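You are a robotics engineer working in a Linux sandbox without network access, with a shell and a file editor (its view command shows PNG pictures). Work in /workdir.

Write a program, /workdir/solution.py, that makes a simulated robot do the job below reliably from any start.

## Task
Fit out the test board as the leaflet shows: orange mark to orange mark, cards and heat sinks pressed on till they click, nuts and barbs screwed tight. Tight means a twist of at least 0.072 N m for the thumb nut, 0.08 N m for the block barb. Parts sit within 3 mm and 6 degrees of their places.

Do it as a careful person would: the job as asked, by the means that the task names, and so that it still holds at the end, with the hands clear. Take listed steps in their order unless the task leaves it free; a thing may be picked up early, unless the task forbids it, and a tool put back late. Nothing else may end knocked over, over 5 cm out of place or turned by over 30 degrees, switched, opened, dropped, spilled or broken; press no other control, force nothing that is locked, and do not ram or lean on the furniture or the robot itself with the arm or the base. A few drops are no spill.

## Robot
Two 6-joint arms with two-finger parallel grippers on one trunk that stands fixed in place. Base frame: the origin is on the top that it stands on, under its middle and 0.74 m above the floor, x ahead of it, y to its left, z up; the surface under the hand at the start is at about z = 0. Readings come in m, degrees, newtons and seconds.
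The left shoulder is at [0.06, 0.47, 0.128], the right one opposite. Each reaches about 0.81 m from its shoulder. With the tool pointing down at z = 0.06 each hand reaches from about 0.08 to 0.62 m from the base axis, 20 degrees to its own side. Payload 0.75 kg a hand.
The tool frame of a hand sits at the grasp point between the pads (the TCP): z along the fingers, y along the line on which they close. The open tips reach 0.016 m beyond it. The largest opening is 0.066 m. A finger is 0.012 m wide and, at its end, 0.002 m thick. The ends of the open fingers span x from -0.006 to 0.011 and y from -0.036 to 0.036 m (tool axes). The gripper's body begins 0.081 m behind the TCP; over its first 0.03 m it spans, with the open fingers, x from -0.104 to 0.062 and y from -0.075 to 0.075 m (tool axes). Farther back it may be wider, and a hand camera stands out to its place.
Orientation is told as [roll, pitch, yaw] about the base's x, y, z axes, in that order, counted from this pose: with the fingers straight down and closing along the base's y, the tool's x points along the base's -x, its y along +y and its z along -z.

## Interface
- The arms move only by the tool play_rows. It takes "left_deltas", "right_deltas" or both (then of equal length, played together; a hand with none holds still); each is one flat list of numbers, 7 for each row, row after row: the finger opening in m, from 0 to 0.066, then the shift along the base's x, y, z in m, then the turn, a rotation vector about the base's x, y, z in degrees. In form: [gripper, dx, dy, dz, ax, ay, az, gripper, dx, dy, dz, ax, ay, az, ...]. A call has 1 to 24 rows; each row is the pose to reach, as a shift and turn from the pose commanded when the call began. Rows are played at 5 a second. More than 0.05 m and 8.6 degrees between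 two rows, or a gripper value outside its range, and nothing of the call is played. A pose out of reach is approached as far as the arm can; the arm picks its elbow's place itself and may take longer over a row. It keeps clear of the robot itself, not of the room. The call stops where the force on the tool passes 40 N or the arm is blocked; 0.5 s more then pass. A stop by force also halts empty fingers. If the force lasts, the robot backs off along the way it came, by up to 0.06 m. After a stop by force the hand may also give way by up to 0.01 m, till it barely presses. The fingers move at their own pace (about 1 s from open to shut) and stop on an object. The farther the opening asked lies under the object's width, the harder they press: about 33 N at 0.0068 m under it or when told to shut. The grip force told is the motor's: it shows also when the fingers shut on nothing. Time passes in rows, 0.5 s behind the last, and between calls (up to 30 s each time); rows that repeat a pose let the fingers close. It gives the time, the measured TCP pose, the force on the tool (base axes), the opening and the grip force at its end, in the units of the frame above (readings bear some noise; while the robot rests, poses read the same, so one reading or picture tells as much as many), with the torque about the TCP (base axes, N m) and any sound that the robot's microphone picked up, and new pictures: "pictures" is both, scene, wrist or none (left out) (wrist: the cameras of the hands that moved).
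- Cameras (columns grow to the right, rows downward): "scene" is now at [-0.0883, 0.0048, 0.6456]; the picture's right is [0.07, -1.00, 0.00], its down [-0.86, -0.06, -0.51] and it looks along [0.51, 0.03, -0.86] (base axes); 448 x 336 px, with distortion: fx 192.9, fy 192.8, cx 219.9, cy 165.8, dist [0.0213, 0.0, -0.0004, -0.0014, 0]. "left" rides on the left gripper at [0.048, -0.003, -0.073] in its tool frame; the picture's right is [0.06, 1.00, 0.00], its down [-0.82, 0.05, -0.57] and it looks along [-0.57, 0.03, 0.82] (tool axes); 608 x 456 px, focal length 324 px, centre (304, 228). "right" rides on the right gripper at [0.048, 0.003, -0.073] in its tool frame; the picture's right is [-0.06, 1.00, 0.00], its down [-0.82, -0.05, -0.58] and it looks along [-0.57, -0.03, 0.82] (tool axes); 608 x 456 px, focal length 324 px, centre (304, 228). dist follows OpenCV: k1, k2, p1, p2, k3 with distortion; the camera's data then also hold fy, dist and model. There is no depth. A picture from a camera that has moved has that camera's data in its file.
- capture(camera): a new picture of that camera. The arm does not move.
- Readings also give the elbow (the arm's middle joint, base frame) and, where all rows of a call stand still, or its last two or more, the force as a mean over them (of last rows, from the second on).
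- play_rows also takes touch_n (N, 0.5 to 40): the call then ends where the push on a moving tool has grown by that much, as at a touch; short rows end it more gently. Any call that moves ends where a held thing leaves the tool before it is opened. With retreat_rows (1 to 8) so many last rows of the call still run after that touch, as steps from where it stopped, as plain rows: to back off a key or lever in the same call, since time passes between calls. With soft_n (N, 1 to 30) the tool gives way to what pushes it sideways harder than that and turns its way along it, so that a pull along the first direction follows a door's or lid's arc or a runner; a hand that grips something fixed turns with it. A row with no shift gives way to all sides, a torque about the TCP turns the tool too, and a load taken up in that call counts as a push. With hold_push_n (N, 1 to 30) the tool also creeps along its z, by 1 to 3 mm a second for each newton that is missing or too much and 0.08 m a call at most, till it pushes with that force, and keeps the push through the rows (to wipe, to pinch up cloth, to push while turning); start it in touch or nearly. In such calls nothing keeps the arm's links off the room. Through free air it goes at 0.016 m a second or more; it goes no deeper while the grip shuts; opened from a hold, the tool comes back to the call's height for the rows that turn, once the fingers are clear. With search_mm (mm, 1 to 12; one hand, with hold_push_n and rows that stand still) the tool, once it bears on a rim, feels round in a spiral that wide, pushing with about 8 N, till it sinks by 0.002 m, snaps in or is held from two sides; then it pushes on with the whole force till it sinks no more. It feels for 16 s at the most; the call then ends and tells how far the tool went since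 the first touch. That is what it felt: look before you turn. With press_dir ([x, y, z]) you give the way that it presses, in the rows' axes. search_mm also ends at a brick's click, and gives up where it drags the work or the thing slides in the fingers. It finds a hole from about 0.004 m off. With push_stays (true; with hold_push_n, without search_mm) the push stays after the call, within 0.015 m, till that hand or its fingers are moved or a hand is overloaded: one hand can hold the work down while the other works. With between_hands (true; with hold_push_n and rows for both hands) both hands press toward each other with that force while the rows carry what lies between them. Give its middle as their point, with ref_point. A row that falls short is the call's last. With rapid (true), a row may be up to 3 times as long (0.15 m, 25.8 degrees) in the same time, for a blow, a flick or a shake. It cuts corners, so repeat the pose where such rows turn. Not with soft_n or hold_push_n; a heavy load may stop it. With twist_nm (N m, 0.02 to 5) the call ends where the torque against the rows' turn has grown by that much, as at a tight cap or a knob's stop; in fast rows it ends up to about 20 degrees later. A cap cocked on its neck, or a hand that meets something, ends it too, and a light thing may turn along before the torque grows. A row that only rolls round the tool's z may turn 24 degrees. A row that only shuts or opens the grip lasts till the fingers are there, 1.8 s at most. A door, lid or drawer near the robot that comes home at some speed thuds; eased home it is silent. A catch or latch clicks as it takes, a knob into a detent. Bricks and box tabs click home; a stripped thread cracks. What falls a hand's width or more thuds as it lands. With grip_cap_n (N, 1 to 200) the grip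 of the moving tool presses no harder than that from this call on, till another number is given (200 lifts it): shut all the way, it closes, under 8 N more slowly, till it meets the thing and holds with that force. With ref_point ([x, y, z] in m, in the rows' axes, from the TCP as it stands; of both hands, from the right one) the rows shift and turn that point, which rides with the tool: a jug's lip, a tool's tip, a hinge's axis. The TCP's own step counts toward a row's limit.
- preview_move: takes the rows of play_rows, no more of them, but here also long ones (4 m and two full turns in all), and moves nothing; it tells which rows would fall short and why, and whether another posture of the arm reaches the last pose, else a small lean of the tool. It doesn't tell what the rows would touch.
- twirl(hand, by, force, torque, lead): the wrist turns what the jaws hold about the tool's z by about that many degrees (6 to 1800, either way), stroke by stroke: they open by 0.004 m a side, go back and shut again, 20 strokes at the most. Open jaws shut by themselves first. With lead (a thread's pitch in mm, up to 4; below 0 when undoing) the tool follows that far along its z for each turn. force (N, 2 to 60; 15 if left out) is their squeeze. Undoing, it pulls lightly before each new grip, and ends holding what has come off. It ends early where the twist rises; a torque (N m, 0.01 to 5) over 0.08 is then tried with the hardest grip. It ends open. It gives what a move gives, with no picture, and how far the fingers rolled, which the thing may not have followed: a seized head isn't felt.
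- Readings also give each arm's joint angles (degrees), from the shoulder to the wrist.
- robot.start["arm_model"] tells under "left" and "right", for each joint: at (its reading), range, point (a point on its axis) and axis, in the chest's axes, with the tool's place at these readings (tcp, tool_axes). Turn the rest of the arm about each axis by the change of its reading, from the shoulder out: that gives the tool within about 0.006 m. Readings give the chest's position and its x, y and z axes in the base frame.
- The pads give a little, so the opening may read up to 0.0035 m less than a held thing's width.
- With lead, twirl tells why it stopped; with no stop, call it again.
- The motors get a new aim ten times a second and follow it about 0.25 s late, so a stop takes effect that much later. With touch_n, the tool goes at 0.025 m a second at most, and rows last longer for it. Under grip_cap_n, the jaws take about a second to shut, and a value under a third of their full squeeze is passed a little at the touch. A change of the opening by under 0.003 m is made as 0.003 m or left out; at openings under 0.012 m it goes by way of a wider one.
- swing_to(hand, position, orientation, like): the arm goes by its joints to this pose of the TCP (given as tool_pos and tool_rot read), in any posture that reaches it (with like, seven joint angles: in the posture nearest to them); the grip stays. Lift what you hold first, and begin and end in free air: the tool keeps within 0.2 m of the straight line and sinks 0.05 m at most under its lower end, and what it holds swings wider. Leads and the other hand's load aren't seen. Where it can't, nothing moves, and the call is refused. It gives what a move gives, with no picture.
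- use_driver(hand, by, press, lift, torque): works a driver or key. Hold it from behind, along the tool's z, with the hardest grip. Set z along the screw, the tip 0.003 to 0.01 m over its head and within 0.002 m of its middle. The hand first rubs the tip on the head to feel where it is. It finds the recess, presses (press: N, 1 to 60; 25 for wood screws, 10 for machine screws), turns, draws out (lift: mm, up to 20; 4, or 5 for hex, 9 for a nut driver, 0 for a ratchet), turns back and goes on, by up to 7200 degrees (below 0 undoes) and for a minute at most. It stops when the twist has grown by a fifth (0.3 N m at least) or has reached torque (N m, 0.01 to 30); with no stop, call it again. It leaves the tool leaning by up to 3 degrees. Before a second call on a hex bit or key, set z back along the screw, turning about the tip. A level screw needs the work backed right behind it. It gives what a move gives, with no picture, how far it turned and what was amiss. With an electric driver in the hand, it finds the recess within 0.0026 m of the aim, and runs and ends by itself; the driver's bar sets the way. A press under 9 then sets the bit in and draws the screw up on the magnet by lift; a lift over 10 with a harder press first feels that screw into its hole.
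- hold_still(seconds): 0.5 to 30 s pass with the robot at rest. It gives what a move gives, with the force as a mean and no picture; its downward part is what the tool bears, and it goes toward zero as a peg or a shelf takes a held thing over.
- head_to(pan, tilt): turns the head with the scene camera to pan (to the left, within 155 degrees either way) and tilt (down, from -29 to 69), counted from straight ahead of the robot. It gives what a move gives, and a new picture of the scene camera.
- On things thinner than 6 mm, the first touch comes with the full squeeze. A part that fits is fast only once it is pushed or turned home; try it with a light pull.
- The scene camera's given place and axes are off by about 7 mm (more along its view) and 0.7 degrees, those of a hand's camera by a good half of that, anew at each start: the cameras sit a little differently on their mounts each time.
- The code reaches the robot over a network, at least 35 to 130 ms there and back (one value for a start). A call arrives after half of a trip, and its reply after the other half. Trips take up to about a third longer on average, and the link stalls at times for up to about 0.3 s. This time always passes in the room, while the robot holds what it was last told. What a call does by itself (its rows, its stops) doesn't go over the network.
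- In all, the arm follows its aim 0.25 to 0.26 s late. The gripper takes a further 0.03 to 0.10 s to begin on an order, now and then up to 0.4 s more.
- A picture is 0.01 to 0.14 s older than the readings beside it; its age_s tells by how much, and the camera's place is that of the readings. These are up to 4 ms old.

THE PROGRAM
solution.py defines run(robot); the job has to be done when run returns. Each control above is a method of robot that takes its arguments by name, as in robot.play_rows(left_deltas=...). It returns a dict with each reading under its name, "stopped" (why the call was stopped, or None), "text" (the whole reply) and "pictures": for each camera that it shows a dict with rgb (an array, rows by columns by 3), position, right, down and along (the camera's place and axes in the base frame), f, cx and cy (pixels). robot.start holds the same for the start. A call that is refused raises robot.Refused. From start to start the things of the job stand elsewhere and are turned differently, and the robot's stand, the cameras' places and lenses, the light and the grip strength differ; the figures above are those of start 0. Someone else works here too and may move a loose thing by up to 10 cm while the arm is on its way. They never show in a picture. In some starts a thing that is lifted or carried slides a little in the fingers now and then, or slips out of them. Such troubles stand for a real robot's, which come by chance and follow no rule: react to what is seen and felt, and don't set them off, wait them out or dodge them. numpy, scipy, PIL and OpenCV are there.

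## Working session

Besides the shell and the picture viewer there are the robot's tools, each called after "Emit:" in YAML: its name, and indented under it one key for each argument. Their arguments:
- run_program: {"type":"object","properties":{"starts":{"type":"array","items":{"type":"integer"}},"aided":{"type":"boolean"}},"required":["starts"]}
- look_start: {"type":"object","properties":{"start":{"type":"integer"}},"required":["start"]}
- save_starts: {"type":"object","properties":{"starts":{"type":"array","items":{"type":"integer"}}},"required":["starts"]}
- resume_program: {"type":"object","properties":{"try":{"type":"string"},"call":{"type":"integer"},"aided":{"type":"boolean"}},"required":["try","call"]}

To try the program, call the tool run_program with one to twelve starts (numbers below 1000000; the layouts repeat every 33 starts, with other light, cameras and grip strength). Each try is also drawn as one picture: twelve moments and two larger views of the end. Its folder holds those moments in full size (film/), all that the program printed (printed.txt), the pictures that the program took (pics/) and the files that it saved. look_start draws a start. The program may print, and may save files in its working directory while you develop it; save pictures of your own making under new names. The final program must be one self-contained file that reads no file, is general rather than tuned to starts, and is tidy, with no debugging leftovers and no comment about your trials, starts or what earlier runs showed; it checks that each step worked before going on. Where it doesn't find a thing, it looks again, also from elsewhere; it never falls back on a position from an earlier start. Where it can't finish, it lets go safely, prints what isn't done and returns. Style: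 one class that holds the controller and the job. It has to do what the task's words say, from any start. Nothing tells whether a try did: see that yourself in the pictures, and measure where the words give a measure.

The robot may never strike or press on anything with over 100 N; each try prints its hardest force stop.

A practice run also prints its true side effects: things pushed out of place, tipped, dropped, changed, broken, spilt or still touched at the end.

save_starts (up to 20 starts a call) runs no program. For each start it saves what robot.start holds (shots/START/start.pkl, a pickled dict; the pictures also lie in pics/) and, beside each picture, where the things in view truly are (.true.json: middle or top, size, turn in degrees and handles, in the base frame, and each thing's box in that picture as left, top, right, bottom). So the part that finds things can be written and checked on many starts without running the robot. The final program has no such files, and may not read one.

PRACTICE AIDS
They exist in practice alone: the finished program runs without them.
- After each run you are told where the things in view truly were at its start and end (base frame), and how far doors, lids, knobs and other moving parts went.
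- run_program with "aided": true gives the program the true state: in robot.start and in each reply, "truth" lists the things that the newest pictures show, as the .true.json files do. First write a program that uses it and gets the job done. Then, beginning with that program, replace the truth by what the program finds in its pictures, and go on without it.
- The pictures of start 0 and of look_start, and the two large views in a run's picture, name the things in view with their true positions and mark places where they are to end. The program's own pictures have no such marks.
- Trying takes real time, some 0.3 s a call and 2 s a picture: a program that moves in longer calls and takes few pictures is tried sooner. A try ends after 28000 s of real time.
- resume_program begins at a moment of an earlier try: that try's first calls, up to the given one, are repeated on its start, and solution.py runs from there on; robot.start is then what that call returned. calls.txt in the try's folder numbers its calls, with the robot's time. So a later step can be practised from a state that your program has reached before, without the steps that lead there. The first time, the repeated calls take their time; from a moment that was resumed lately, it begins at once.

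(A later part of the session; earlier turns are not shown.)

```bash
cd /workdir; cat src/75_plan.py src/80_handle.py
```

```text
    # -------------------------------------------------------------------------- choosing grasps

    def reach_costs(self, arm, tools, widths, part, rise):
        """What it costs to have the hand at each of the tool frames around the part; infinite where it can't.

        The hand must also get to stand back from there, and to rise by that much."""
        shape, tools = tools.shape[:-2], tools.reshape(-1, 4, 4)
        widths, q = np.broadcast_to(widths, shape).ravel(), joints_for(arm, tools)
        rows = np.flatnonzero(within_range(arm, q, 2 * DEG) & (carry(tools, PALM.corners)[..., 2].min(1) > 5))
        for away in (backed(tools, STAND_OFF), raised(tools, rise)):
            rows = rows[within_range(arm, joints_for(arm, away[rows]), 1.5 * DEG)] if len(rows) else rows
        costs = np.full(len(q), np.inf)
        for width in np.unique(widths[rows]):
            own = rows[widths[rows] == width]
            for play, cost in ((PLAY[0], 0.6), (PLAY[1], 0.0)):
                own = own[self.is_free(arm, q[own], 0, min(width + play, 66), part, alone=True)]
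                costs[own] = cost
        slack = np.abs(q[:, None] - JOINT_RANGE[arm.name]).min(1) / np.radians([15, 15, 25, 20, 15, 40])
        return (costs + 0.4 * (np.maximum(1 - slack, 0) ** 2).sum(1)).reshape(shape)

    def grasp_costs(self, part, poses, rise):
        """The costs of all grasps at each of the part's poses (arms x poses x grasps)."""
        kind = part.kind
        return kind.cost + np.array([self.reach_costs(arm, poses[:, None] @ kind.tool, kind.width, part, rise)
                                     for arm in self.arms])

    def free_seats(self, kind):
        taken = [part.seat for part in self.parts if part.kind is kind]
        return [seat for seat in range(len(kind.seats)) if seat not in taken]

    def table_places(self, part, rests):
        """Poses in which the part can be put down on the bare table, half of them within reach of both arms."""
        kind, heights = part.kind, self.heights(part)[0]
        count = np.clip(15000 // len(kind.grasps), 80, 400)
        room = cv2.distanceTransform(np.uint8(heights <= heights.min()), cv2.DIST_L2, 3)
        spots = np.c_[self.random.uniform(*TABLE, (20000, 2)), np.zeros(20000)]
        spots = spots[room.take(cell_of(spots)) > kind.radius + 12]
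        shared = np.max([length(spots - arm.shoulder[:3, 3]) for arm in self.arms], 0)
        spots = np.vstack([self.random.choice(spots[np.argsort(shared)[:960]], count), spots[length(spots) < 420][:count]])
        rests = rests[self.random.choice(len(rests), len(spots)) * (self.random.random(len(spots)) < 0.4)]
        rests = rests @ spins_of(kind)[self.random.integers(kind.folds or 1, size=len(spots))]
        return on_table(kind, frame(spots) @ about(Z, self.random.uniform(0, 2 * np.pi, len(spots))) @ rests)

    def meeting_places(self, count):
        """Poses in the air between the arms at which one can hand a part to the other."""
        spots = carry(self.base, self.random.uniform((190, -70, 170), (400, 70, 330), (count, 3)))
        return frame(spots, Rotation.from_quat(self.random.normal(size=(count, 4))).as_matrix())

    def hands_agree(self, kind, first, width):
        """Which of a kind's grasps leave room for another hand that holds the part with the first."""
        bodies = hand_bodies(first, width + PLAY[1])
        points = np.array([hand_points(width + PLAY[1])[0] for width in kind.width])
        places = carry(kind.tool, points)
        return ~touching(places, 6 + 6 * (points[..., 2] < -40), bodies).any(1)

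    def plan(self, part, thorough, aside=False):
        """What it costs to get the part fitted from each grasp of each arm, and from each stop on the way.

        thorough: with stops at all. aside: the part is to be put down on the table in any case."""
        kind = part.kind
        seats = (kind.seats[self.free_seats(kind), None] @ spins_of(kind)[:kind.folds or 1]).reshape(-1, 4, 4)
        final = np.where(kind.fits, self.grasp_costs(part, seats, kind.entry + 25).min(1), np.inf)
        plan = Record(held=final, table=np.zeros((0, 4, 4)), air=np.zeros((0, 4, 4)))
        if not (thorough or aside):
            return plan
        plan.table = self.table_places(part, kind.rests)
        at_rest = self.grasp_costs(part, plan.table, LIFT)
        if kind.radius > 50:
            plan.air = self.meeting_places(900)
            in_air = self.grasp_costs(part, plan.air, 0)
            clash = np.where([self.hands_agree(kind, *grasp) for grasp in zip(kind.tool, kind.width)], 0, np.inf)
        for _ in range(3):
            plan.from_table = STOP_COST + (at_rest + plan.held[:, None]).min((0, 2))
            held = (at_rest + plan.from_table[:, None]).min(1)
            if len(plan.air):
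                plan.from_air = STOP_COST + in_air + plan.held[:, None]
                onward = np.array([(plan.from_air[::-1] + row).min(2) for row in clash]).transpose(1, 2, 0)
                held = np.minimum(held, (in_air + onward).min(1))
            plan.held = np.minimum(final, held)
        if aside:
            plan.from_table, plan.air = np.minimum(plan.from_table, 20), plan.air[:0]
            plan.held = (at_rest + plan.from_table[:, None]).min(1)
        return plan

    def choose_grasp(self, part, plan):
        """The best of the listed grasps of a resting part: its cost, the arm and the grasp."""
        costs = self.grasp_costs(part, part.pose[None], LIFT)[:, 0] + plan.held
        costs += self.random.uniform(0, 0.02 + 0.5 * part.failures, costs.shape)
        side, number = np.unravel_index(np.argmin(costs), costs.shape)
        return costs[side, number], self.arms[side], part.kind.grasps[number]

    def table_stops(self, arm, part, grip, width, plan):
        """The cost and the pose at which the hand best lets go of the part at one of the plan's places on the table.

        Where the hand would get too low, it sets the part down tilted or drops it a little."""
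        righting = unit(np.cross((plan.table @ invert(grip))[:, :3, 2], -Z))
        best = np.inf, None
        for degrees, height, cost in ((0, 0, 0), (7, 0, 1.5), (0, 3, 2), (12, 2, 4), (20, 3, 9)):
            if cost + plan.from_table.min() < best[0]:
                poses = nudged(plan.table, np.c_[0 * righting, degrees * DEG * righting])
                poses = raised(on_table(part.kind, poses), height)
                costs = cost + np.minimum(plan.from_table, 20) + self.reach_costs(arm, poses @ invert(grip), width, part, LIFT)
                best = min(best, (costs.min(), poses[np.argmin(costs)]), key=lambda stop: stop[0])
        return best

    def air_stops(self, arm, part, grip, width, plan):
        """What it costs to pass the part on, at each of the plan's places in the air and to each grasp."""
        if not len(plan.air):
            return np.full((1, 1), np.inf)
        costs = self.reach_costs(arm, plan.air @ invert(grip), width, part, 0)[:, None] + plan.from_air[int(arm is self.arms[0])]
        return np.where(self.hands_agree(part.kind, invert(grip), width), costs, np.inf)

    def improvise(self, part, plan):
        """Grasps for a part that the listed ones don't get at, each with its cost and its arm."""
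        kind, found = part.kind, []
        numbers, tools, starts, skews = stray_grasps(kind, self.random, 60000)
        steep = np.flatnonzero(((part.pose @ starts)[:, 2, 2] < -0.3) & (skews < 27 * DEG))
        for arm in self.arms:
            rows = steep[within_range(arm, joints_for(arm, part.pose @ starts[steep]), 2 * DEG)][:3000]
            for rim in (-2.5, 2):
                ends = between_fingers(kind, tools[rows], rim)
                rows = rows[(np.abs(ends * [[-1], [1]] - kind.width[numbers[rows]] / 2) < 0.8).all(0)]
            low, high = between_fingers(kind, starts[rows], 2)
            centred, spans = starts[rows] @ frame(np.outer(low + high, Y) / 2), 2 * np.ceil((high - low) / 2)
            costs = 4 + skews[rows] / (10 * DEG) + length(carry(invert(tools[rows]), kind.bulk[None])[:, 0, ::2] - (3, 10)) / 15
            costs += 2 * self.reach_costs(arm, part.pose @ centred, spans, part, LIFT) + np.where(spans > 61, np.inf, 0)
            for k in np.argsort(costs)[:min(np.isfinite(costs).sum(), 5)]:
                grasp = Record(tool=tools[rows[k]], start=centred[k], width=kind.width[numbers[rows[k]]], span=spans[k], fits=False)
                if not touching(carry(grasp.start, hand_points(grasp.span + 2)[0]), 0, [(kind.model, UPRIGHT)]).any():
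                    hold = arm, part, invert(grasp.tool), grasp.width, plan
                    found.append((costs[k] + min(self.table_stops(*hold)[0], self.air_stops(*hold).min(), 25), arm, grasp))
        return found

    def best_grasp(self, part, aside):
        """The cost, the arm and the grasp by which a resting part is best taken, and the plan for what follows."""
        for thorough in (False, True):
            plan = self.plan(part, thorough, aside)
            best = self.choose_grasp(part, plan)
            if best[0] < STOP_COST or aside:
                break
        if len(plan.table) and best[0] > plan.from_table.min() + 6:
            best = min([best, *self.improvise(part, plan)], key=lambda option: option[0])
        return *best, plan

    # -------------------------------------------------------------------------- taking and putting down

    def opening_at(self, arm, tool, width, part):
        """How far the fingers can open around a part, with the tool there."""
        wide = min(width + PLAY[1], 66)
        roomy = self.is_free(arm, joints_for(arm, tool)[None], 0, wide, part, alone=True)[0]
        return wide if roomy else min(width + PLAY[0], 66)

    def holds(self, arm):
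        return arm.load is not None and -4 < arm.width - arm.grasp.width < 2.5

    def holder(self, part):
        return next((arm for arm in self.arms if arm.load is part), None)

    def held_pose(self, arm):
        return self.tool(arm) @ arm.grip

    def shut(self, arm, squeeze):
        self.set_fingers(arm, 0, grip_cap_n=squeeze)
        self.play(arm, [arm.q], touches=True)

    def take(self, arm, part, grasp):
        """Takes a part from where it rests, or from the other hand."""
        kind, tool, giver = part.kind, part.pose @ grasp.start, self.other(arm)
        opening = self.opening_at(arm, tool, grasp.span, part)
        self.set_fingers(arm, opening, grip_cap_n=200)
        self.travel(arm, joints_for(arm, backed(tool, STAND_OFF)), rest=2)
        view = self.look(arm)
        doubt = doubt_along(view.pose[:3, 3] - part.seen[:3, 3], 0.25, 1, 30 / kind.radius)
        seen, _, share = fit_edges(self.sights_of(part, [view]), part.seen, doubt)
        self.note('stand-off', part, gap(seen, part.seen), share)
        if share < 0.5 * part.share:
            raise Setback(f'the {kind.name} is not where it was')
        tool = frame((seen[:3, 3] - part.seen[:3, 3]) * (1, 1, giver.load is part)) @ tool
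        self.slide(arm, backed(tool, 0.8 * STAND_OFF), backed(tool, 4), speed=12, rest=2)
        self.slide(arm, tool, speed=4, rest=2)
        self.note('arrived', part, gap(tool, self.tool(arm)))
        if length(gap(tool, self.tool(arm))[:3]) > 5:
            raise Setback(f'the fingers do not get around the {kind.name}')
        self.settle(arm, tool, frame(TIP * Z), np.r_[1.1, 1.1, min(kind.half[2] / 5, 1), [2 * DEG] * 3], 6)
        miss = gap(invert(self.tool(arm)) @ tool, UPRIGHT) * (1, 0, 1, 0, 1, 0)
        self.note('settled', part, gap(tool, self.tool(arm)))
        self.shut(arm, kind.squeeze)
        arm.load, arm.grasp, arm.grip, arm.share = part, grasp, nudged(UPRIGHT, miss) @ invert(grasp.tool), 0
        self.note('closed', part, arm.width - grasp.width, arm.squeeze)
        if not self.holds(arm):
            arm.load = None
            self.set_fingers(arm, opening)
            raise Setback(f'the fingers missed the {kind.name}')
        if giver.load is part:
            self.let_go(giver)
        else:
            self.slide(arm, raised(self.tool(arm), LIFT), speed=8, rest=2)
        self.check_grip(arm)

    def call_witness(self, arm):
        """Has the other hand's camera look at the part that the arm holds from the side. Gives that arm if it got there."""
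        other, kind, pose, now = self.other(arm), arm.load.kind, self.held_pose(arm), arm.q
        if other.load is not None or not kind.folds:
            return None
        q = self.camera_at(other, pose[:3, 3], 1.6, np.array([130, 210]) + 0.7 * kind.radius, 2000, 130)
        for arm.q in joints_for(arm, np.array([raised(self.tool(arm), height) for height in (-35, 0, 25)])):
            q = q[within_range(other, q, 2 * DEG) & self.is_free(other, q, 4, 66)]
        arm.q, eyes = now, (true_tool(other, q) @ mount_frame(other))[:, :3, 3]
        hidden = sum(hidden_by(model, (invert(T) @ pose)[:3, 3], carry(invert(T), eyes)) for model, T in self.bodies(arm)[2:])
        rays, side = eyes - pose[:3, 3], pose[:3, np.argmin(kind.half)] if len(kind.homes) else self.tool(arm)[:3, 1]
        costs = hidden + length(rays) / 400 + 0.1 * np.abs(q - other.q).max(1) - np.abs(unit(rays) @ side)
        return next((other for goal in q[np.argsort(costs)[:4]] if self.reaches(other, goal)), None)

    def check_grip(self, arm, witness=None):
        """Finds where the part lies in the hand, from the hand's own picture and that of a witness."""
        own, beside = self.look(arm), witness and self.look(witness)
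        if not self.holds(arm):
            raise Setback(f'the {arm.load.kind.name} has slipped out')
        grip, share = self.grip_in(arm, own, beside)
        self.note('grip', arm.load, gap(grip, arm.grip), share, gap(grip, invert(arm.grasp.tool)), bool(beside))
        arm.grip, arm.share = grip, share

    def grip_in(self, arm, own, beside):
        """The held part's frame in the tool's, and how well the pictures bear it out. It may have slid or swung."""
        kind, width, back = arm.load.kind, arm.grasp.width, invert(own.tool)
        views = [Record(rgb=view.rgb, f=view.f, centre=view.centre, pose=back @ view.pose,
                        blockers=[(model, back @ T) for model, T in view.blockers + self.furniture()[:1]])
                 for view in (own, beside) if view]
        views[0].blockers[:2] = hand_bodies(UPRIGHT, width)[:2]

        def score(poses, fine):
            edges, tints = likeness(kind.model, poses, views, fine)
            return edges + 0.5 * tints

        def fitted(start, doubt):
            grip, _, share = fit_edges([(kind.model, view, view.blockers) for view in views], start, doubt)
            return Record(grip=grip, share=share, value=share + score(grip[None], 1)[0])

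        down, roll = -back[:3, 2] * (1, 0, 1), 18 * bool(beside and not arm.grasp.fits)
        ray = views[0].pose[:3, 3] - arm.grip[:3, 3]
        loose = doubt_of(1.5, 3) if beside else doubt_along(ray, 0.1 if arm.share else 0.25, 0.7, (1, 2, 1))
        best = fitted(arm.grip, loose)
        if arm.share and not beside and length(gap(best.grip, arm.grip)[:3]) > 0.7:
            best = fitted(arm.grip, doubt_along(down, 2, 0.2, (1, 2, 1)))
        if beside or not len(kind.homes):
            spread = np.r_[np.array([1, 0.3, 1]) * (2.5 if beside else 0.7), np.radians([1 + roll, 9, 1 + roll / 4])]
            draws, pads = self.random.normal(size=(4000 + 2000 * roll, 7)), frame((PAD_MIDDLE, 0, TIP - 5))
            steps = draws[:, :6] * spread + (1.5 + 3 * draws[:, 6:]) * np.r_[down, 0, 0, 0]
            poses = nudged(pads, steps) @ invert(pads) @ arm.grip
            poses = climb(score, poses[np.argsort(-score(poses, 0))[:10]], 0.3 * spread, self.random)[0]
            moved = max((fitted(pose, loose) for pose in poses[:5]), key=lambda fit: fit.value)
            self.note('  other', None, gap(moved.grip, best.grip), moved.value, best.value, moved.share, best.share)
            if moved.value > best.value + 0.04 and (beside or moved.share > 1.15 * best.share + 0.04):
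                best = moved
        return best.grip, best.share

    def let_go(self, arm):
        """Opens the fingers and draws the hand back."""
        self.relax(arm)
        part, tool = arm.load, self.tool(arm)
        opening = self.opening_at(arm, tool, arm.grasp.width, part)
        part.pose, arm.load = self.held_pose(arm), None
        self.set_fingers(arm, opening)
        self.relax(arm)
        self.slide(arm, backed(tool, STAND_OFF), speed=10, rest=2)

    def put_down(self, arm, pose):
        part = arm.load
        self.travel(arm, joints_for(arm, raised(pose, LIFT) @ invert(arm.grip)), rest=2)
        self.check_grip(arm)
        tool = pose @ invert(arm.grip)
        self.slide(arm, raised(tool, 15), raised(tool, 4), speed=12, rest=2)
        self.slide(arm, raised(tool, -2.5), speed=3, rest=2, touches=True)
        self.note('put', part, gap(self.held_pose(arm), pose))
        self.let_go(arm)
        part.pose = pose

    def can_pass(self, arm, pose, grasp):
        """Whether the other hand can take the held part at that pose with that grasp, and this one draw back then."""
        part, taker, now, clear = arm.load, self.other(arm), arm.q, True
        given, taken = pose @ invert(arm.grip), pose @ grasp.tool
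        for arm.q in joints_for(arm, np.array([backed(given, STAND_OFF), given])):
            clear &= self.is_free(taker, joints_for(taker, np.array([taken, backed(taken, STAND_OFF)])), 0,
                                  grasp.width + PLAY[1], part).all()
        arm.q = now
        return clear

    def hand_over(self, arm, places, costs):
        """Takes the part to the best meeting place (costs: places x the other hand's grasps) that suits both hands.

        The other hand takes it over there, unless it has shifted too far on the way."""
        part = arm.load
        for place, number in np.transpose(np.unravel_index(np.argsort(costs, None)[:200], costs.shape)):
            grasp = part.kind.grasps[number]
            if np.isfinite(costs[place, number]) and self.can_pass(arm, places[place], grasp):
                self.travel(arm, joints_for(arm, places[place] @ invert(arm.grip)), rest=2)
                self.check_grip(arm, self.call_witness(arm))
                part.pose = part.seen = self.held_pose(arm)
                part.share = 0.4
                if self.can_pass(arm, part.pose, grasp):
                    self.take(self.other(arm), part, grasp)
                return
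        raise Setback(f'the hands cannot pass the {part.kind.name}')

    def move_on(self, arm, plan, direct):
        """Takes the held part to its seat if direct and if the grip allows that, else to the best stop on the way."""
        part, kind, width = arm.load, arm.load.kind, arm.grasp.width
        seats, to_tool = self.free_seats(kind), invert(arm.grip)
        poses = kind.seats[seats, None] @ spins_of(kind)
        costs = self.reach_costs(arm, raised(poses, 1) @ to_tool, width, part, kind.entry + 25)
        if kind.way == 'screw':
            costs += np.abs(joints_for(arm, poses @ to_tool)[..., 5] + 0.9 * STROKE)
        if direct and arm.grasp.fits and np.isfinite(costs).any():
            seat, spin = np.unravel_index(np.argmin(costs), costs.shape)
            return self.fit(arm, seats[seat], poses[seat, spin])
        plan = plan if len(plan.table) else self.plan(part, True)
        cost, pose = self.table_stops(arm, part, arm.grip, width, plan)
        in_air = self.air_stops(arm, part, arm.grip, width, plan)
        if in_air.min() < cost:
            return self.hand_over(arm, plan.air, in_air)
        if pose is None:
            places = self.table_places(part, frame(axes=(DOWN @ arm.grip)[None, :3, :3]))
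            pose = self.table_stops(arm, part, arm.grip, width, Record(table=places, from_table=np.zeros(len(places))))[1]
        if pose is None:
            raise Setback(f'there is no place for the {kind.name}')
        return self.put_down(arm, pose)

    def pick_up(self, part, aside):
        """Takes a resting part in the way that gets it fitted best. Gives the plan for that, or None if there is no way."""
        kind, place = part.kind, part.pose[:3, 3]
        cost, arm, grasp, plan = self.best_grasp(part, aside)
        near = joints_for(arm, part.pose @ grasp.start) if np.isfinite(cost) else None
        if not self.examine(part, self.nearest_arms(place) if near is None else [arm, self.other(arm)], near):
            self.note('not found', part)
            self.parts, self.missed_at = [other for other in self.parts if other is not part], place
            raise Setback(f'the {kind.name} is not where it was')
        if part.kind is not kind:
            raise Setback(f'that is a {part.kind.name}, not a {kind.name}')
        cost, arm, grasp, plan = self.best_grasp(part, aside)
        self.note('examined', part, part.share, gap(part.seen, part.pose), cost, arm.name)
        if not np.isfinite(cost):
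            return None
        self.take(arm, part, grasp)
        return plan
```

```bash
cd /workdir; cat src/85_fit.py src/70_find.py
```

```text
    # -------------------------------------------------------------------------- fitting

    def height_over(self, arm, pose):
        return gap(self.held_pose(arm), pose)[2]

    def dip(self, arm, pose):
        """Brings the held part down on its first touch over the pose, the last of the way by the shoulder alone."""
        kind = arm.load.kind
        touch = joints_for(arm, nudged(raised(pose, kind.entry) @ invert(arm.grip), -arm.stray))
        down = -np.eye(6)[1] / jacobian(touch)[2, 1]
        leeway = np.r_[0.7, 0.7, 2, 1.2 * DEG, 1.2 * DEG, 0.6 / kind.radius if kind.folds else 10 * DEG]
        self.settle(arm, nudged(true_tool(arm, touch - 3 * down), arm.stray), arm.grip @ frame(kind.foot), leeway, 4)
        self.note('aimed', arm.load, gap(self.held_pose(arm), pose))
        depth = self.height_over(arm, pose) - kind.entry + 5
        self.bear(arm, arm.q + np.outer([0.3, 0.6, 0.85, 1, 1], depth * down))
        self.note('dipped', arm.load, gap(self.held_pose(arm), pose), arm.force)

    def bear(self, arm, rows):
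        if not self.play(arm, rows, touches=True):
            raise Setback(self.halt)

    def feel(self, arm, pose, sunk):
        """Leads the held part's foot along a widening spiral by the wrist, bearing down lightly, till it has sunk."""
        kind, t = arm.load.kind, np.linspace(0, 1, 49)[1:]
        foot = (invert(shoulder_frame(arm)) @ self.held_pose(arm) @ frame(kind.foot))[:3, 3]
        slopes, rows = jacobian(arm.q + joint_errors(arm, arm.q), foot), np.tile(arm.q, (len(t), 1))
        spiral = (0.5 + 3 * t)[:, None] * np.c_[np.cos(12 * np.pi * t), np.sin(12 * np.pi * t), 0 * t]
        rows[:, 3:] += spiral @ np.linalg.inv(slopes[[0, 1, 5], 3:]).T
        rows[:, 1] -= 4 / slopes[2, 1]
        for stretch in np.split(rows, 4)[:kind.rounds]:
            if self.height_over(arm, pose) > sunk:
                self.bear(arm, stretch)
                self.note('  spiral', None, gap(self.held_pose(arm), pose), arm.force)

    def insert(self, arm, pose):
        """Lowers the held part onto its studs or into its slot or socket, till it is lodged there."""
        part, kind = arm.load, arm.load.kind
        witness = self.call_witness(arm) if len(kind.homes) or part.failures else None
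        depth = kind.entry - kind.lodged
        sunk = kind.lodged + max(0.3 * depth - 0.7, depth - 3.2, 1.1)
        self.check_grip(arm, witness)
        for attempt in range(6):
            if not self.is_free(arm, joints_for(arm, raised(pose, 2) @ invert(arm.grip))[None], ignored=part, alone=True)[0]:
                raise Setback(f'the {kind.name} has shifted in the fingers')
            self.slide(arm, raised(pose, kind.entry + 7) @ invert(arm.grip), speed=6, rest=2)
            self.check_grip(arm, witness)
            self.dip(arm, frame(np.r_[self.random.normal(0, 0.25 * attempt, 2), 0]) @ pose)
            self.feel(arm, pose, sunk)
            height = self.height_over(arm, pose)
            if kind.lodged + 1 < height < sunk:
                self.slide(arm, frame(-np.r_[gap(self.held_pose(arm), pose)[:2] / 2, height - kind.lodged + 3]) @ self.tool(arm),
                           speed=3, rest=2, touches=True)
                self.note('lowered', arm.load, gap(self.held_pose(arm), pose), arm.force)
            if kind.folds and kind.entry > 4:
                self.check_grip(arm, witness)
            height = max(self.height_over(arm, pose), proud_of(kind, self.held_pose(arm), pose) - 0.025 * kind.radius)
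            self.note('lodged', arm.load, height)
            if height < min(sunk + 0.5 * attempt, kind.lodged + np.clip(0.55 * depth, 1.5, 4)) + 3.5 * (not depth):
                return
            self.slide(arm, raised(self.tool(arm), kind.entry + 9 - self.height_over(arm, pose)), speed=4, rest=2)
            witness = witness or self.call_witness(arm)
            self.check_grip(arm, witness)
        raise Setback(f'the {kind.name} does not go in')

    def bearing(self, arm, force):
        """The joints' aims at which the tool bears down on what it touches with about that force."""
        return arm.q - force * jacobian(arm.q)[2] / STIFFNESS

    def press(self, arm, limit):
        """Bears down harder and harder, till a click is heard or the force has reached the limit. Tells whether it clicked."""
        lowest = self.tool(arm)[2, 3] - 11
        for force in np.arange(8, 70, 4):
            if self.clicked or arm.force[2] > limit or self.halt or self.tool(arm)[2, 3] < lowest:
                break
            self.play(arm, [self.bearing(arm, force)] * 2, touches=True)
            self.note('press', None, force, arm.force, self.tool(arm)[2, 3] - lowest - 11, self.clicked)
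        self.relax(arm)
        return self.clicked

    def press_on_top(self, arm, part, axes):
        """Presses a lodged part home with the shut fingertips, with the tool's axes as given. Tells whether it clicked."""
        spot = carry(part.pose, np.array([np.r_[part.kind.foot[:2] / 2, part.kind.half[2]]]))[0]
        tool = frame(spot, axes) @ frame((-PAD_MIDDLE, 0, -TIP))
        self.clicked = False
        self.set_fingers(arm, 0)
        self.travel(arm, joints_for(arm, raised(tool, 25)))
        self.slide(arm, raised(tool, 6), speed=8, rest=2)
        self.look(arm)
        self.settle(arm, raised(tool, 5), frame(TIP * Z), np.r_[0.7, 0.7, 2, [3 * DEG] * 3])
        self.slide(arm, raised(tool, -3), speed=3, rest=2, touches=True)
        self.press(arm, 34)
        self.slide(arm, raised(self.tool(arm), STAND_OFF), speed=10, rest=2)
        return self.clicked

    def roll(self, arm, goal, pace, push=0, **options):
        """Turns the last joint to the goal at that pace (degrees a row). Tells whether it got there."""
        rows = np.tile(self.bearing(arm, push), (int(abs(goal - arm.q[5]) / (pace * DEG)) + 1, 1))
        rows[:, 5] = np.linspace(arm.q[5], goal, len(rows) + 1)[1:]
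        return self.play(arm, rows, touches=push > 0, **options)

    def regrip(self, arm, pose, squeeze):
        """Opens the fingers, rolls the hand back and shuts it again on a round part that stands at the pose.

        Tells whether it has got hold of it."""
        def centre(leeway):
            tool = facing(-Z, self.tool(arm)[:3, 1], (pose @ arm.grasp.tool)[:3, 3])
            self.note('regrip', arm.load, gap(self.tool(arm), tool))
            with contextlib.suppress(Setback):
                self.settle(arm, tool, frame(10 * Z), leeway * np.r_[1.3, 1.3, 1.6, 2 * DEG, 2 * DEG, 10 * DEG])

        self.play(arm, [arm.q], arm.grasp.width + 8)
        centre(1.5)
        self.roll(arm, -STROKE, 22)
        centre(1)
        self.shut(arm, squeeze)
        return self.holds(arm)

    def screw(self, arm, pose, height):
        """Screws the part down from that height, lightly and stroke by stroke, then firmly and slowly.

        Tells whether it is tight."""
        kind, lowest = arm.load.kind, height - 1.5 * arm.load.kind.pitch
        self.shut(arm, 12)
        while height > -3.5 * kind.pitch and self.holds(arm):
            start = arm.q[5]
            free = self.roll(arm, STROKE, 22, 3 * (height > lowest), twist_nm=0.06)
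            height -= kind.pitch * max(arm.q[5] - start, 1) / (2 * np.pi)
            self.note('stroke', arm.load, free, (arm.q[5] - start) / DEG, height, arm.torque, arm.force, arm.width, self.height_over(arm, pose))
            if not free and self.regrip(arm, raised(pose, max(height, 0)), 200):
                start = arm.q[5]  # dev
                free = self.roll(arm, arm.q[5] + 70 * DEG, 3, twist_nm=1.6 * kind.torque)
                self.note('tighten', arm.load, free, (arm.q[5] - start) / DEG, arm.torque, arm.force, arm.width)
                if not free and 'torque grew' in self.halt and self.holds(arm):
                    return True
            self.regrip(arm, raised(pose, max(height, 0)), 12)
        return False

    def screw_on(self, arm, part, grasp, pose, height):
        """Takes hold of a part that stands at that height over its seat, and screws it further. Tells whether it is tight."""
        tool = raised(pose, height) @ grasp.tool
        self.set_fingers(arm, grasp.width + 8)
        self.travel(arm, joints_for(arm, backed(tool, STAND_OFF)), rest=2)
        self.look(arm)
        self.slide(arm, backed(tool, 0.8 * STAND_OFF), backed(tool, 4), tool, speed=8, rest=2)
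        arm.load, arm.grasp, arm.grip = part, grasp, invert(grasp.tool)
        tight = self.regrip(arm, raised(pose, height), 12) and self.screw(arm, pose, height)
        self.let_go(arm)
        return tight

    def height_seen(self, part, pose, arms):
        """How far new pictures show the part standing over the pose; None if they don't show it there."""
        kind, sights = part.kind, self.sights_of(part, self.look_closely(part, arms))
        fits = [fit_edges(sights, raised(pose, height), doubt_of((1, 1, 2), 3 if kind.folds else 1))
                for height in np.arange(0, min(kind.entry, 7) + 1, 2)]
        seen, _, share = max(fits, key=lambda fit: fit[2])
        part.pose = seen if share > 0.2 else part.pose
        self.note('verified', part, gap(seen, pose), share, 'proud', proud_of(kind, seen, pose))
        return proud_of(kind, seen, pose) if share > 0.2 and length(gap(seen, pose)[:2]) < 2.5 else None

    def fit(self, arm, seat, pose):
        """Fits the held part at that seat, and notes it as seated once the sound, the twist and the pictures agree."""
        part, kind, grasp, arms = arm.load, arm.load.kind, arm.grasp, [arm, self.other(arm)]
        self.travel(arm, joints_for(arm, raised(pose, kind.entry + 25) @ invert(arm.grip)), rest=2)
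        self.clicked = False
        self.insert(arm, pose)
        axes = self.tool(arm)[:3, :3]
        fast = self.press(arm, 22) if kind.way == 'press' else kind.way == 'screw' and self.screw(arm, pose, kind.lodged)
        self.let_go(arm)
        for tries_left in range(3, -1, -1):
            part.pose = raised(pose, 0 if fast else kind.lodged)
            height = self.height_seen(part, pose, arms)
            height = self.height_seen(part, pose, arms) if height is None else height
            if fast:
                home = height is None or height < FLUSH[kind.way] or not tries_left
            elif kind.way == 'lay':
                home = height is not None and height < min(0.6 * kind.entry, FLUSH['lay'])
            else:
                home = kind.way == 'press' and not tries_left and height is not None and height < kind.lodged / 2
            if home:
                part.seat = seat
                return
            if height is None or kind.way == 'lay' or not tries_left:
                break
            if kind.way == 'press':
                fast |= self.press_on_top(arm, part, axes)
            else:
                fast = self.screw_on(arm, part, grasp, pose, max(height, 0))
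        raise Setback(f'the {kind.name} is not home')

    # -------------------------------------------------------------------------- the order of work

    def start_up(self):
        """Finds the board, the arms' errors, the leaflet and the parts."""
        self.find_board()
        views = []
        for arm in self.nearest_arms(np.zeros(2)):
            self.furnish(75, 30)
            views += self.calibrate(arm)
        views = [self.place_view(view) for view in views]
        self.find_leaflet(views)
        self.take_stock(views, TABLE, True)

    def advance(self, part, aside=False):
        """Takes a part to its seat, or to a stop on the table. Tells whether there was a way to take it.

        A part that has twice failed to go in from one grip is gripped anew first."""
        anew = self.holder(part) is not None and part.failures % 2 == 0
        plan = self.plan(part, anew, aside) if self.holder(part) else self.pick_up(part, aside)
        for step in range(5 if plan else 0):
            if self.holder(part):
                self.move_on(self.holder(part), plan, not (aside or anew and step == 0))
        return plan is not None

    def on_board(self, part):
        points = carry(part.pose, part.kind.outline)
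        return touching(points * (1, 1, 0) + 10 * Z, -2, [(PCB, UPRIGHT)]).any()

    def next_part(self, kind):
        """The part to deal with next: one in hand, one in trouble, one that lies on the board, or the handiest."""
        def rank(part):
            ease = self.choose_grasp(part, self.plan(part, False))[0] if part.kind is kind else 0
            return not self.holder(part), part.failures % 4 == 0, not self.on_board(part), ease

        return min((part for part in self.loose_parts()
                    if part.kind is kind or self.holder(part) or self.on_board(part) and part.failures < 3),
                   key=rank, default=None)

    def make_room(self, part):
        """Sets the nearest loose neighbour of a part aside."""
        own = cKDTree(carry(part.pose, part.kind.outline))
        gaps = [(own.query(carry(other.pose, other.kind.outline))[0].min(), other)
                for other in self.loose_parts() if other is not part and not at_home(other.kind, other.pose[None])[0]]
        for distance, other in sorted(gaps, key=lambda entry: entry[0]):
            if distance < 70 and self.advance(other, True):
                return
        raise Setback(f'no grasp gets the {part.kind.name} fitted')

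    def recover(self, arm):
        """After a setback: notes a part that has been lost, and gets the hand clear of what is around it."""
        self.relax(arm)
        if arm.load is not None and not self.holds(arm):
            part, pose, arm.load = arm.load, self.held_pose(arm), None
            part.pose = dropped(part.kind, pose[None], self.ground(part))[0]
        if not self.is_free(arm, arm.q[None], 2, alone=True)[0]:
            tool = self.tool(arm)
            goal = backed(tool, STAND_OFF) if arm.load is None else raised(tool, 30)
            self.follow(arm, self.straight_way(arm, tool, goal), 8, rest=2)

    def goes_through(self, step, *arguments):
        """Does a step, and recovers if that ends in a setback. Tells whether it ended without one."""
        try:
            step(*arguments)
            return True
        except Setback as setback:
            print(f'Setback: {setback}.')
        for arm in self.arms:
            with contextlib.suppress(Setback):
                self.recover(arm)
        return False

    def deal_with(self, part, kind):
        """Takes a part of that kind onward and any other out of the way, or makes room for doing so."""
        if not self.advance(part, part.kind is not kind):
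            self.make_room(part)

    def add(self, kind):
        """Fits one more part of that kind."""
        wanted = len(self.free_seats(kind)) - 1
        for _ in range(16):
            in_stock = any(part.kind is kind for part in self.loose_parts())
            if self.missing(kind) > in_stock * self.written_off.get(kind.name, 0) and len(self.free_arms()) == 2:
                self.goes_through(self.search, kind)
                self.written_off[kind.name] = self.missing(kind)
            part = self.next_part(kind)
            if part is None:
                raise Setback(f'a {kind.name} is not to be found')
            part.failures += not self.goes_through(self.deal_with, part, kind)
            if len(self.free_seats(kind)) == wanted:
                return
        raise Setback(f'the {kind.name} does not get fitted')

    def stand_down(self):
        """Puts down what the hands still hold, and takes them clear of the board."""
        for arm in self.arms * 3:
            if arm.load is not None:
                self.goes_through(self.advance, arm.load, True)
        for arm in self.arms:
            self.goes_through(self.park, arm)

    def run(self):
        try:
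            self.start_up()
            for kind in KINDS:
                while self.free_seats(kind):
                    self.add(kind)
        except Setback as setback:
            left = ', '.join(f'{len(self.free_seats(kind))} x {kind.name}' for kind in KINDS if self.free_seats(kind))
            print(f'Stopped: {setback}. Not done: {left}.')
        if self.fixed is not None:
            self.stand_down()


def run(robot):
    Job(robot).run()

    # -------------------------------------------------------------------------- finding the parts

    def find_leaflet(self, views):
        def score(poses, fine):
            return likeness(LEAFLET, poses, views, fine)[0]

        seeds = grid(np.arange(300, 345, 5), np.arange(-80, 105, 5), np.radians([-4, -2, 0, 2, 4]))
        poses = frame(seeds * (1, 1, 0)) @ about(Z, seeds[:, 2])
        poses, values = climb(score, poses[np.argsort(-score(poses, 0))[:8]], (3, 3, 0, 0, 0, DEG), self.random)
        if values[0] > 0.2:
            self.leaflet = poses[0]

    def ground(self, ignored=None):
        """The height map of what a part can lie on."""
        heights = np.zeros(MAP_SHAPE, np.int16)
        for model, T in self.furniture() + self.resting(ignored):
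            heap(heights, model, T)
        return heights

    def candidates(self, kind, views, poses, count, known=(), sharp=False):
        """The best fits to the pictures that grow out of the poses and the known ones, best first."""
        def score(poses, fine):
            edges, tints = likeness(kind.model, poses, views, fine or sharp)
            return edges + 0.5 * tints + 0.25 * at_home(kind, poses)

        poses = poses[poses[:, 2, 3] < 70]
        poses = np.vstack([distinct(kind, poses, score(poses, 0), count), np.reshape(known, (-1, 4, 4))])
        if not len(poses):
            return []
        sway = min(8 / kind.radius, 0.25)
        poses = climb(score, poses, (2.5, 2.5, 1.5, sway / 2, sway / 2, sway), self.random, 4)[0]
        poses = np.vstack([poses[:count], poses[0] @ kind.twins])
        poses, values = climb(score, poses, (1.5, 1.5, 1.5, sway / 2, sway / 2, sway / 2), self.random, 5)
        poses = right_way_up(kind, poses)
        return [Record(kind=kind, pose=pose, score=value, seat=None, failures=0) for pose, value in zip(poses, values)]

    def missing(self, kind):
        return max(len(kind.seats) - sum(part.kind is kind for part in self.parts), 0)

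    def loose_parts(self):
        return [part for part in self.parts if part.seat is None]

    def unexplained(self, views, bare_board=True, ignored=None):
        """Copies of the views with all that is known masked. bare_board: nothing loose is expected on the board."""
        fixtures, others = self.furniture()[:2], self.furniture()[2:]
        bodies = self.resting(ignored) + [(PCB, UPRIGHT)] * bare_board
        return [masked(masked(view, others, rim=8), bodies, fixtures) for view in views]

    def is_new(self, part, blanks):
        """Whether a candidate is neither a known part nor one of the blanks, which have proved to be none."""
        taken = [T[:3, 3] for _, T in self.resting()] + [place for kind, place in blanks if kind is part.kind]
        return not (touching(carry(part.pose, part.kind.outline), -1.5, self.resting()).any()
                    or (length(np.reshape(taken, (-1, 3)) - part.pose[:3, 3]) < 11).any())

    def identify(self, views, region, bare_board):
        """Adds the missing parts that the pictures show in the region. Gives the candidates that need a closer look."""
        ground, views, doubtful = self.ground(), self.unexplained(views, bare_board), []
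        for kind in filter(self.missing, LARGE_KINDS):
            poses = dropped(kind, poses_on_edges(kind, views, region), ground, True)
            for part in self.candidates(kind, views, poses, 8 + len(kind.homes), kind.homes):
                if part.score > 0.4 and self.missing(kind) and self.is_new(part, self.blanks):
                    if part.score < 0.68:
                        doubtful.append(part)
                        break
                    self.parts.append(part)
                    views = [masked(view, [(kind.model, part.pose)]) for view in views]
        if doubtful or not any(map(self.missing, SMALL_KINDS)):
            return doubtful
        views, found = [masked(view, [(RACK, UPRIGHT)] * bare_board) for view in views], []
        for place, strength in list(zip(*knots_in(views, region)))[:10 + 2 * sum(map(self.missing, SMALL_KINDS))]:
            near = [view for view in views if unhidden(view, np.r_[place, 10][None], ())[0]]
            rivals = [part for kind in SMALL_KINDS for part in self.candidates(
                kind, near, dropped(kind, poses_around(kind, place, 0.75 * kind.radius), ground), 3)[:1]]
            if len(rivals) > 1:
                second, best = sorted(rivals, key=lambda part: part.score)[-2:]
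                sure = best.score > max(0.68, second.score + 0.06) and strength > 0.68
                found.append((best.score + strength + 0.3 * bool(self.missing(best.kind)), sure, best))
        for _, sure, part in sorted(found, key=lambda entry: -entry[0]):
            if self.is_new(part, self.blanks):
                (self.parts if sure and self.missing(part.kind) else doubtful).append(part)
        return doubtful[:2 * sum(map(self.missing, SMALL_KINDS))]

    def look_closely(self, part, arms, near=None):
        """Two pictures of a part from near by and from different sides, by the first of the arms that gets them."""
        spot, views, heights = part.pose[:3, 3], [], self.heights(part)[0]
        for arm in arms:
            q = self.camera_at(arm, spot, 0.6, np.array([125, 175]) + part.kind.radius, 900, 150)
            q = q[within_range(arm, q, 2 * DEG) & self.is_free(arm, q, 3, 66, alone=True)]
            rays = (true_tool(arm, q) @ mount_frame(arm))[:, :3, 3] - spot
            line = spot + rays * np.linspace(0.08, 0.9, 30)[:, None, None]
            costs = (np.abs(q - (arm.q if near is None else near)).max(1) + 2 * (1 - unit(rays)[:, 2]) + length(rays) / 100
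                     + 0.5 * np.minimum((line[..., 2] < height_at(heights, line)).sum(0), 6))
            for _ in range(min(len(q), 5)):
                best = np.argmin(costs)
                views += filter(None, [self.visit(arm, q[best])])
                if len(views) > 1:
                    return views
                costs += 8 * np.maximum(0.6 - length(unit(rays) - unit(rays[best])), 0)
        return views

    def nearest_arms(self, place):
        return sorted(self.free_arms(), key=lambda arm: length(arm.shoulder[:2, 3] - place[:2]))

    def sights_of(self, part, views):
        """The part in each picture, with all that may hide it."""
        bodies = [(model, T) for model, T in self.resting(part)
                  if length(T[:3, 3] - part.pose[:3, 3]) < 60 + part.kind.radius + length(model.corners).max()]
        return [(part.kind.model, view, view.blockers + bodies + self.furniture()[:2]) for view in views]

    def best_fit(self, part, kind, views, rest):
        """The exact pose at which a part of that kind, near the part's noted place, best suits close pictures."""
        place, ground = part.pose[:2, 3], self.ground(part)
        sights, fits = [(kind.model, *sight[1:]) for sight in self.sights_of(part, views)], []
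        flat, loose = doubt_of((2, 2, 0.5), (0.15, 0.15, 8)), doubt_of(2, 200 / kind.radius)

        def attempt(start, doubt, reaches=(6, 3, 2, 2)):
            seen, _, share = fit_edges(sights, start, doubt, reaches=reaches)
            edges, tints = likeness(kind.model, seen[None], rest, 1)
            pose, home = dropped(kind, seen[None], ground)[0], at_home(kind, seen[None])[0]
            adrift = abs(np.clip(pose[2, 3] - seen[2, 3], -6, 20)) * (not home)
            value = share + 0.5 * edges[0] + 0.25 * (tints[0] + home) + 0.04 * (doubt is flat) - 0.03 * max(adrift - 2, 0)
            fits.append(Record(kind=kind, seen=seen, pose=pose if doubt is flat and adrift < 2 else seen, share=share,
                               doubt=doubt, value=value))

        def both_ways(pose):
            free, straight = levelled(kind, pose)
            attempt(dropped(kind, straight[None], ground)[0], flat)
            under = height_at(ground, carry(free, grid(*np.linspace(-1.1, 1.1, 25) * kind.half[:, None])))
            if np.ptp(under) > 2 and not at_home(kind, free[None])[0]:
                attempt(free, loose)

        def best():
            return max(fits, key=lambda fit: fit.value, default=Record(value=0, share=0))

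        poses = poses_on_edges(kind, rest, place + [[-24], [24]], 6000) if kind.folds else poses_around(kind, place, 18)
        homes = kind.homes[length(kind.homes[:, :2, 3] - place) < 15]
        poses = dropped(kind, poses, ground, kind.folds > 0)
        found = self.candidates(kind, rest, poses, 8, [part.pose, *homes], not kind.folds)
        for option in found:
            if option.score > found[0].score - 0.15:
                both_ways(option.pose)
        if not kind.folds:
            edges, tints = likeness(kind.model, poses, rest, 2)
            for pose in distinct(kind, poses, edges + 0.25 * tints, 8, 8):
                both_ways(pose)
        for steps in ((2.5, 5, 9), (1.5, 2.7, 4)) * bool(fits):
            start = best()
            for way in start.seen[:3, np.argsort(np.abs(start.seen[2, :3]))[:2]].T:
                for step in (*steps, *np.negative(steps)):
                    attempt(frame(step * way) @ start.seen, start.doubt, (3, 2, 2))
        return best()

    def locate(self, part, views):
        """Notes a part's exact pose, and for a small one its kind, from close pictures. Tells whether it is there."""
        rest = self.unexplained(views, False, part)
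        fits = [self.best_fit(part, kind, views, rest) for kind in rivals_of(part.kind)]
        best = max(fits, key=lambda fit: fit.value)
        part.fits = fits  # dev
        trusted = not part.failures and any(part is known for known in self.parts)
        bar = 0.7 + 0.15 * at_home(best.kind, best.seen[None])[0] - max(0.13 * (best.kind is BARB), 0.07 * trusted)
        if best.share < 0.17 or best.value < bar:
            return False
        part.pose, part.seen = right_way_up(best.kind, np.array([best.pose, best.seen]))
        part.kind, part.share = best.kind, best.share
        return True

    def examine(self, part, arms, near=None):
        """Takes new pictures of a part and locates it in them. Tells whether it is still there."""
        return self.locate(part, self.look_closely(part, arms, near))

    def take_stock(self, views, region, bare_board):
        """Looks over the region, and closer where in doubt, till no part is missing or no candidate is left."""
        for attempt in range(6):
            self.furnish(75 if self.missing(LARGE_KINDS[0]) else 32)
            if attempt == 0:
                self.survey(views, region, 2)
            if self.leaflet is None:
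                self.find_leaflet(views)
            doubtful = self.identify(views, region, bare_board)
            self.furnish(75 if self.missing(LARGE_KINDS[0]) else 32)
            for part in doubtful:
                place, rivals = part.pose[:3, 3], rivals_of(part.kind)
                if any(map(self.missing, rivals)) and self.is_new(part, self.blanks):
                    real = self.examine(part, self.nearest_arms(place)) and self.is_new(part, [])
                    self.note('doubtful', part, real)
                    self.parts += [part] * real
                    self.blanks += [(kind, place) for kind in rivals if not real]
            if not (doubtful and any(map(self.missing, KINDS))):
                break
        self.furnish()

    def search(self, kind):
        """Looks for a missing part: around the place where one was last missed, then all over the table."""
        around = np.clip(self.missed_at[:2] + [[-135], [135]], *TABLE)
        for attempt, (region, bare_board) in enumerate(((around, False), (TABLE, True), (TABLE, False))):
            self.blanks *= attempt < 2
            for arm in self.arms:
                self.park(arm)
            self.take_stock([], region, bare_board)
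            if not self.missing(kind):
                return
```

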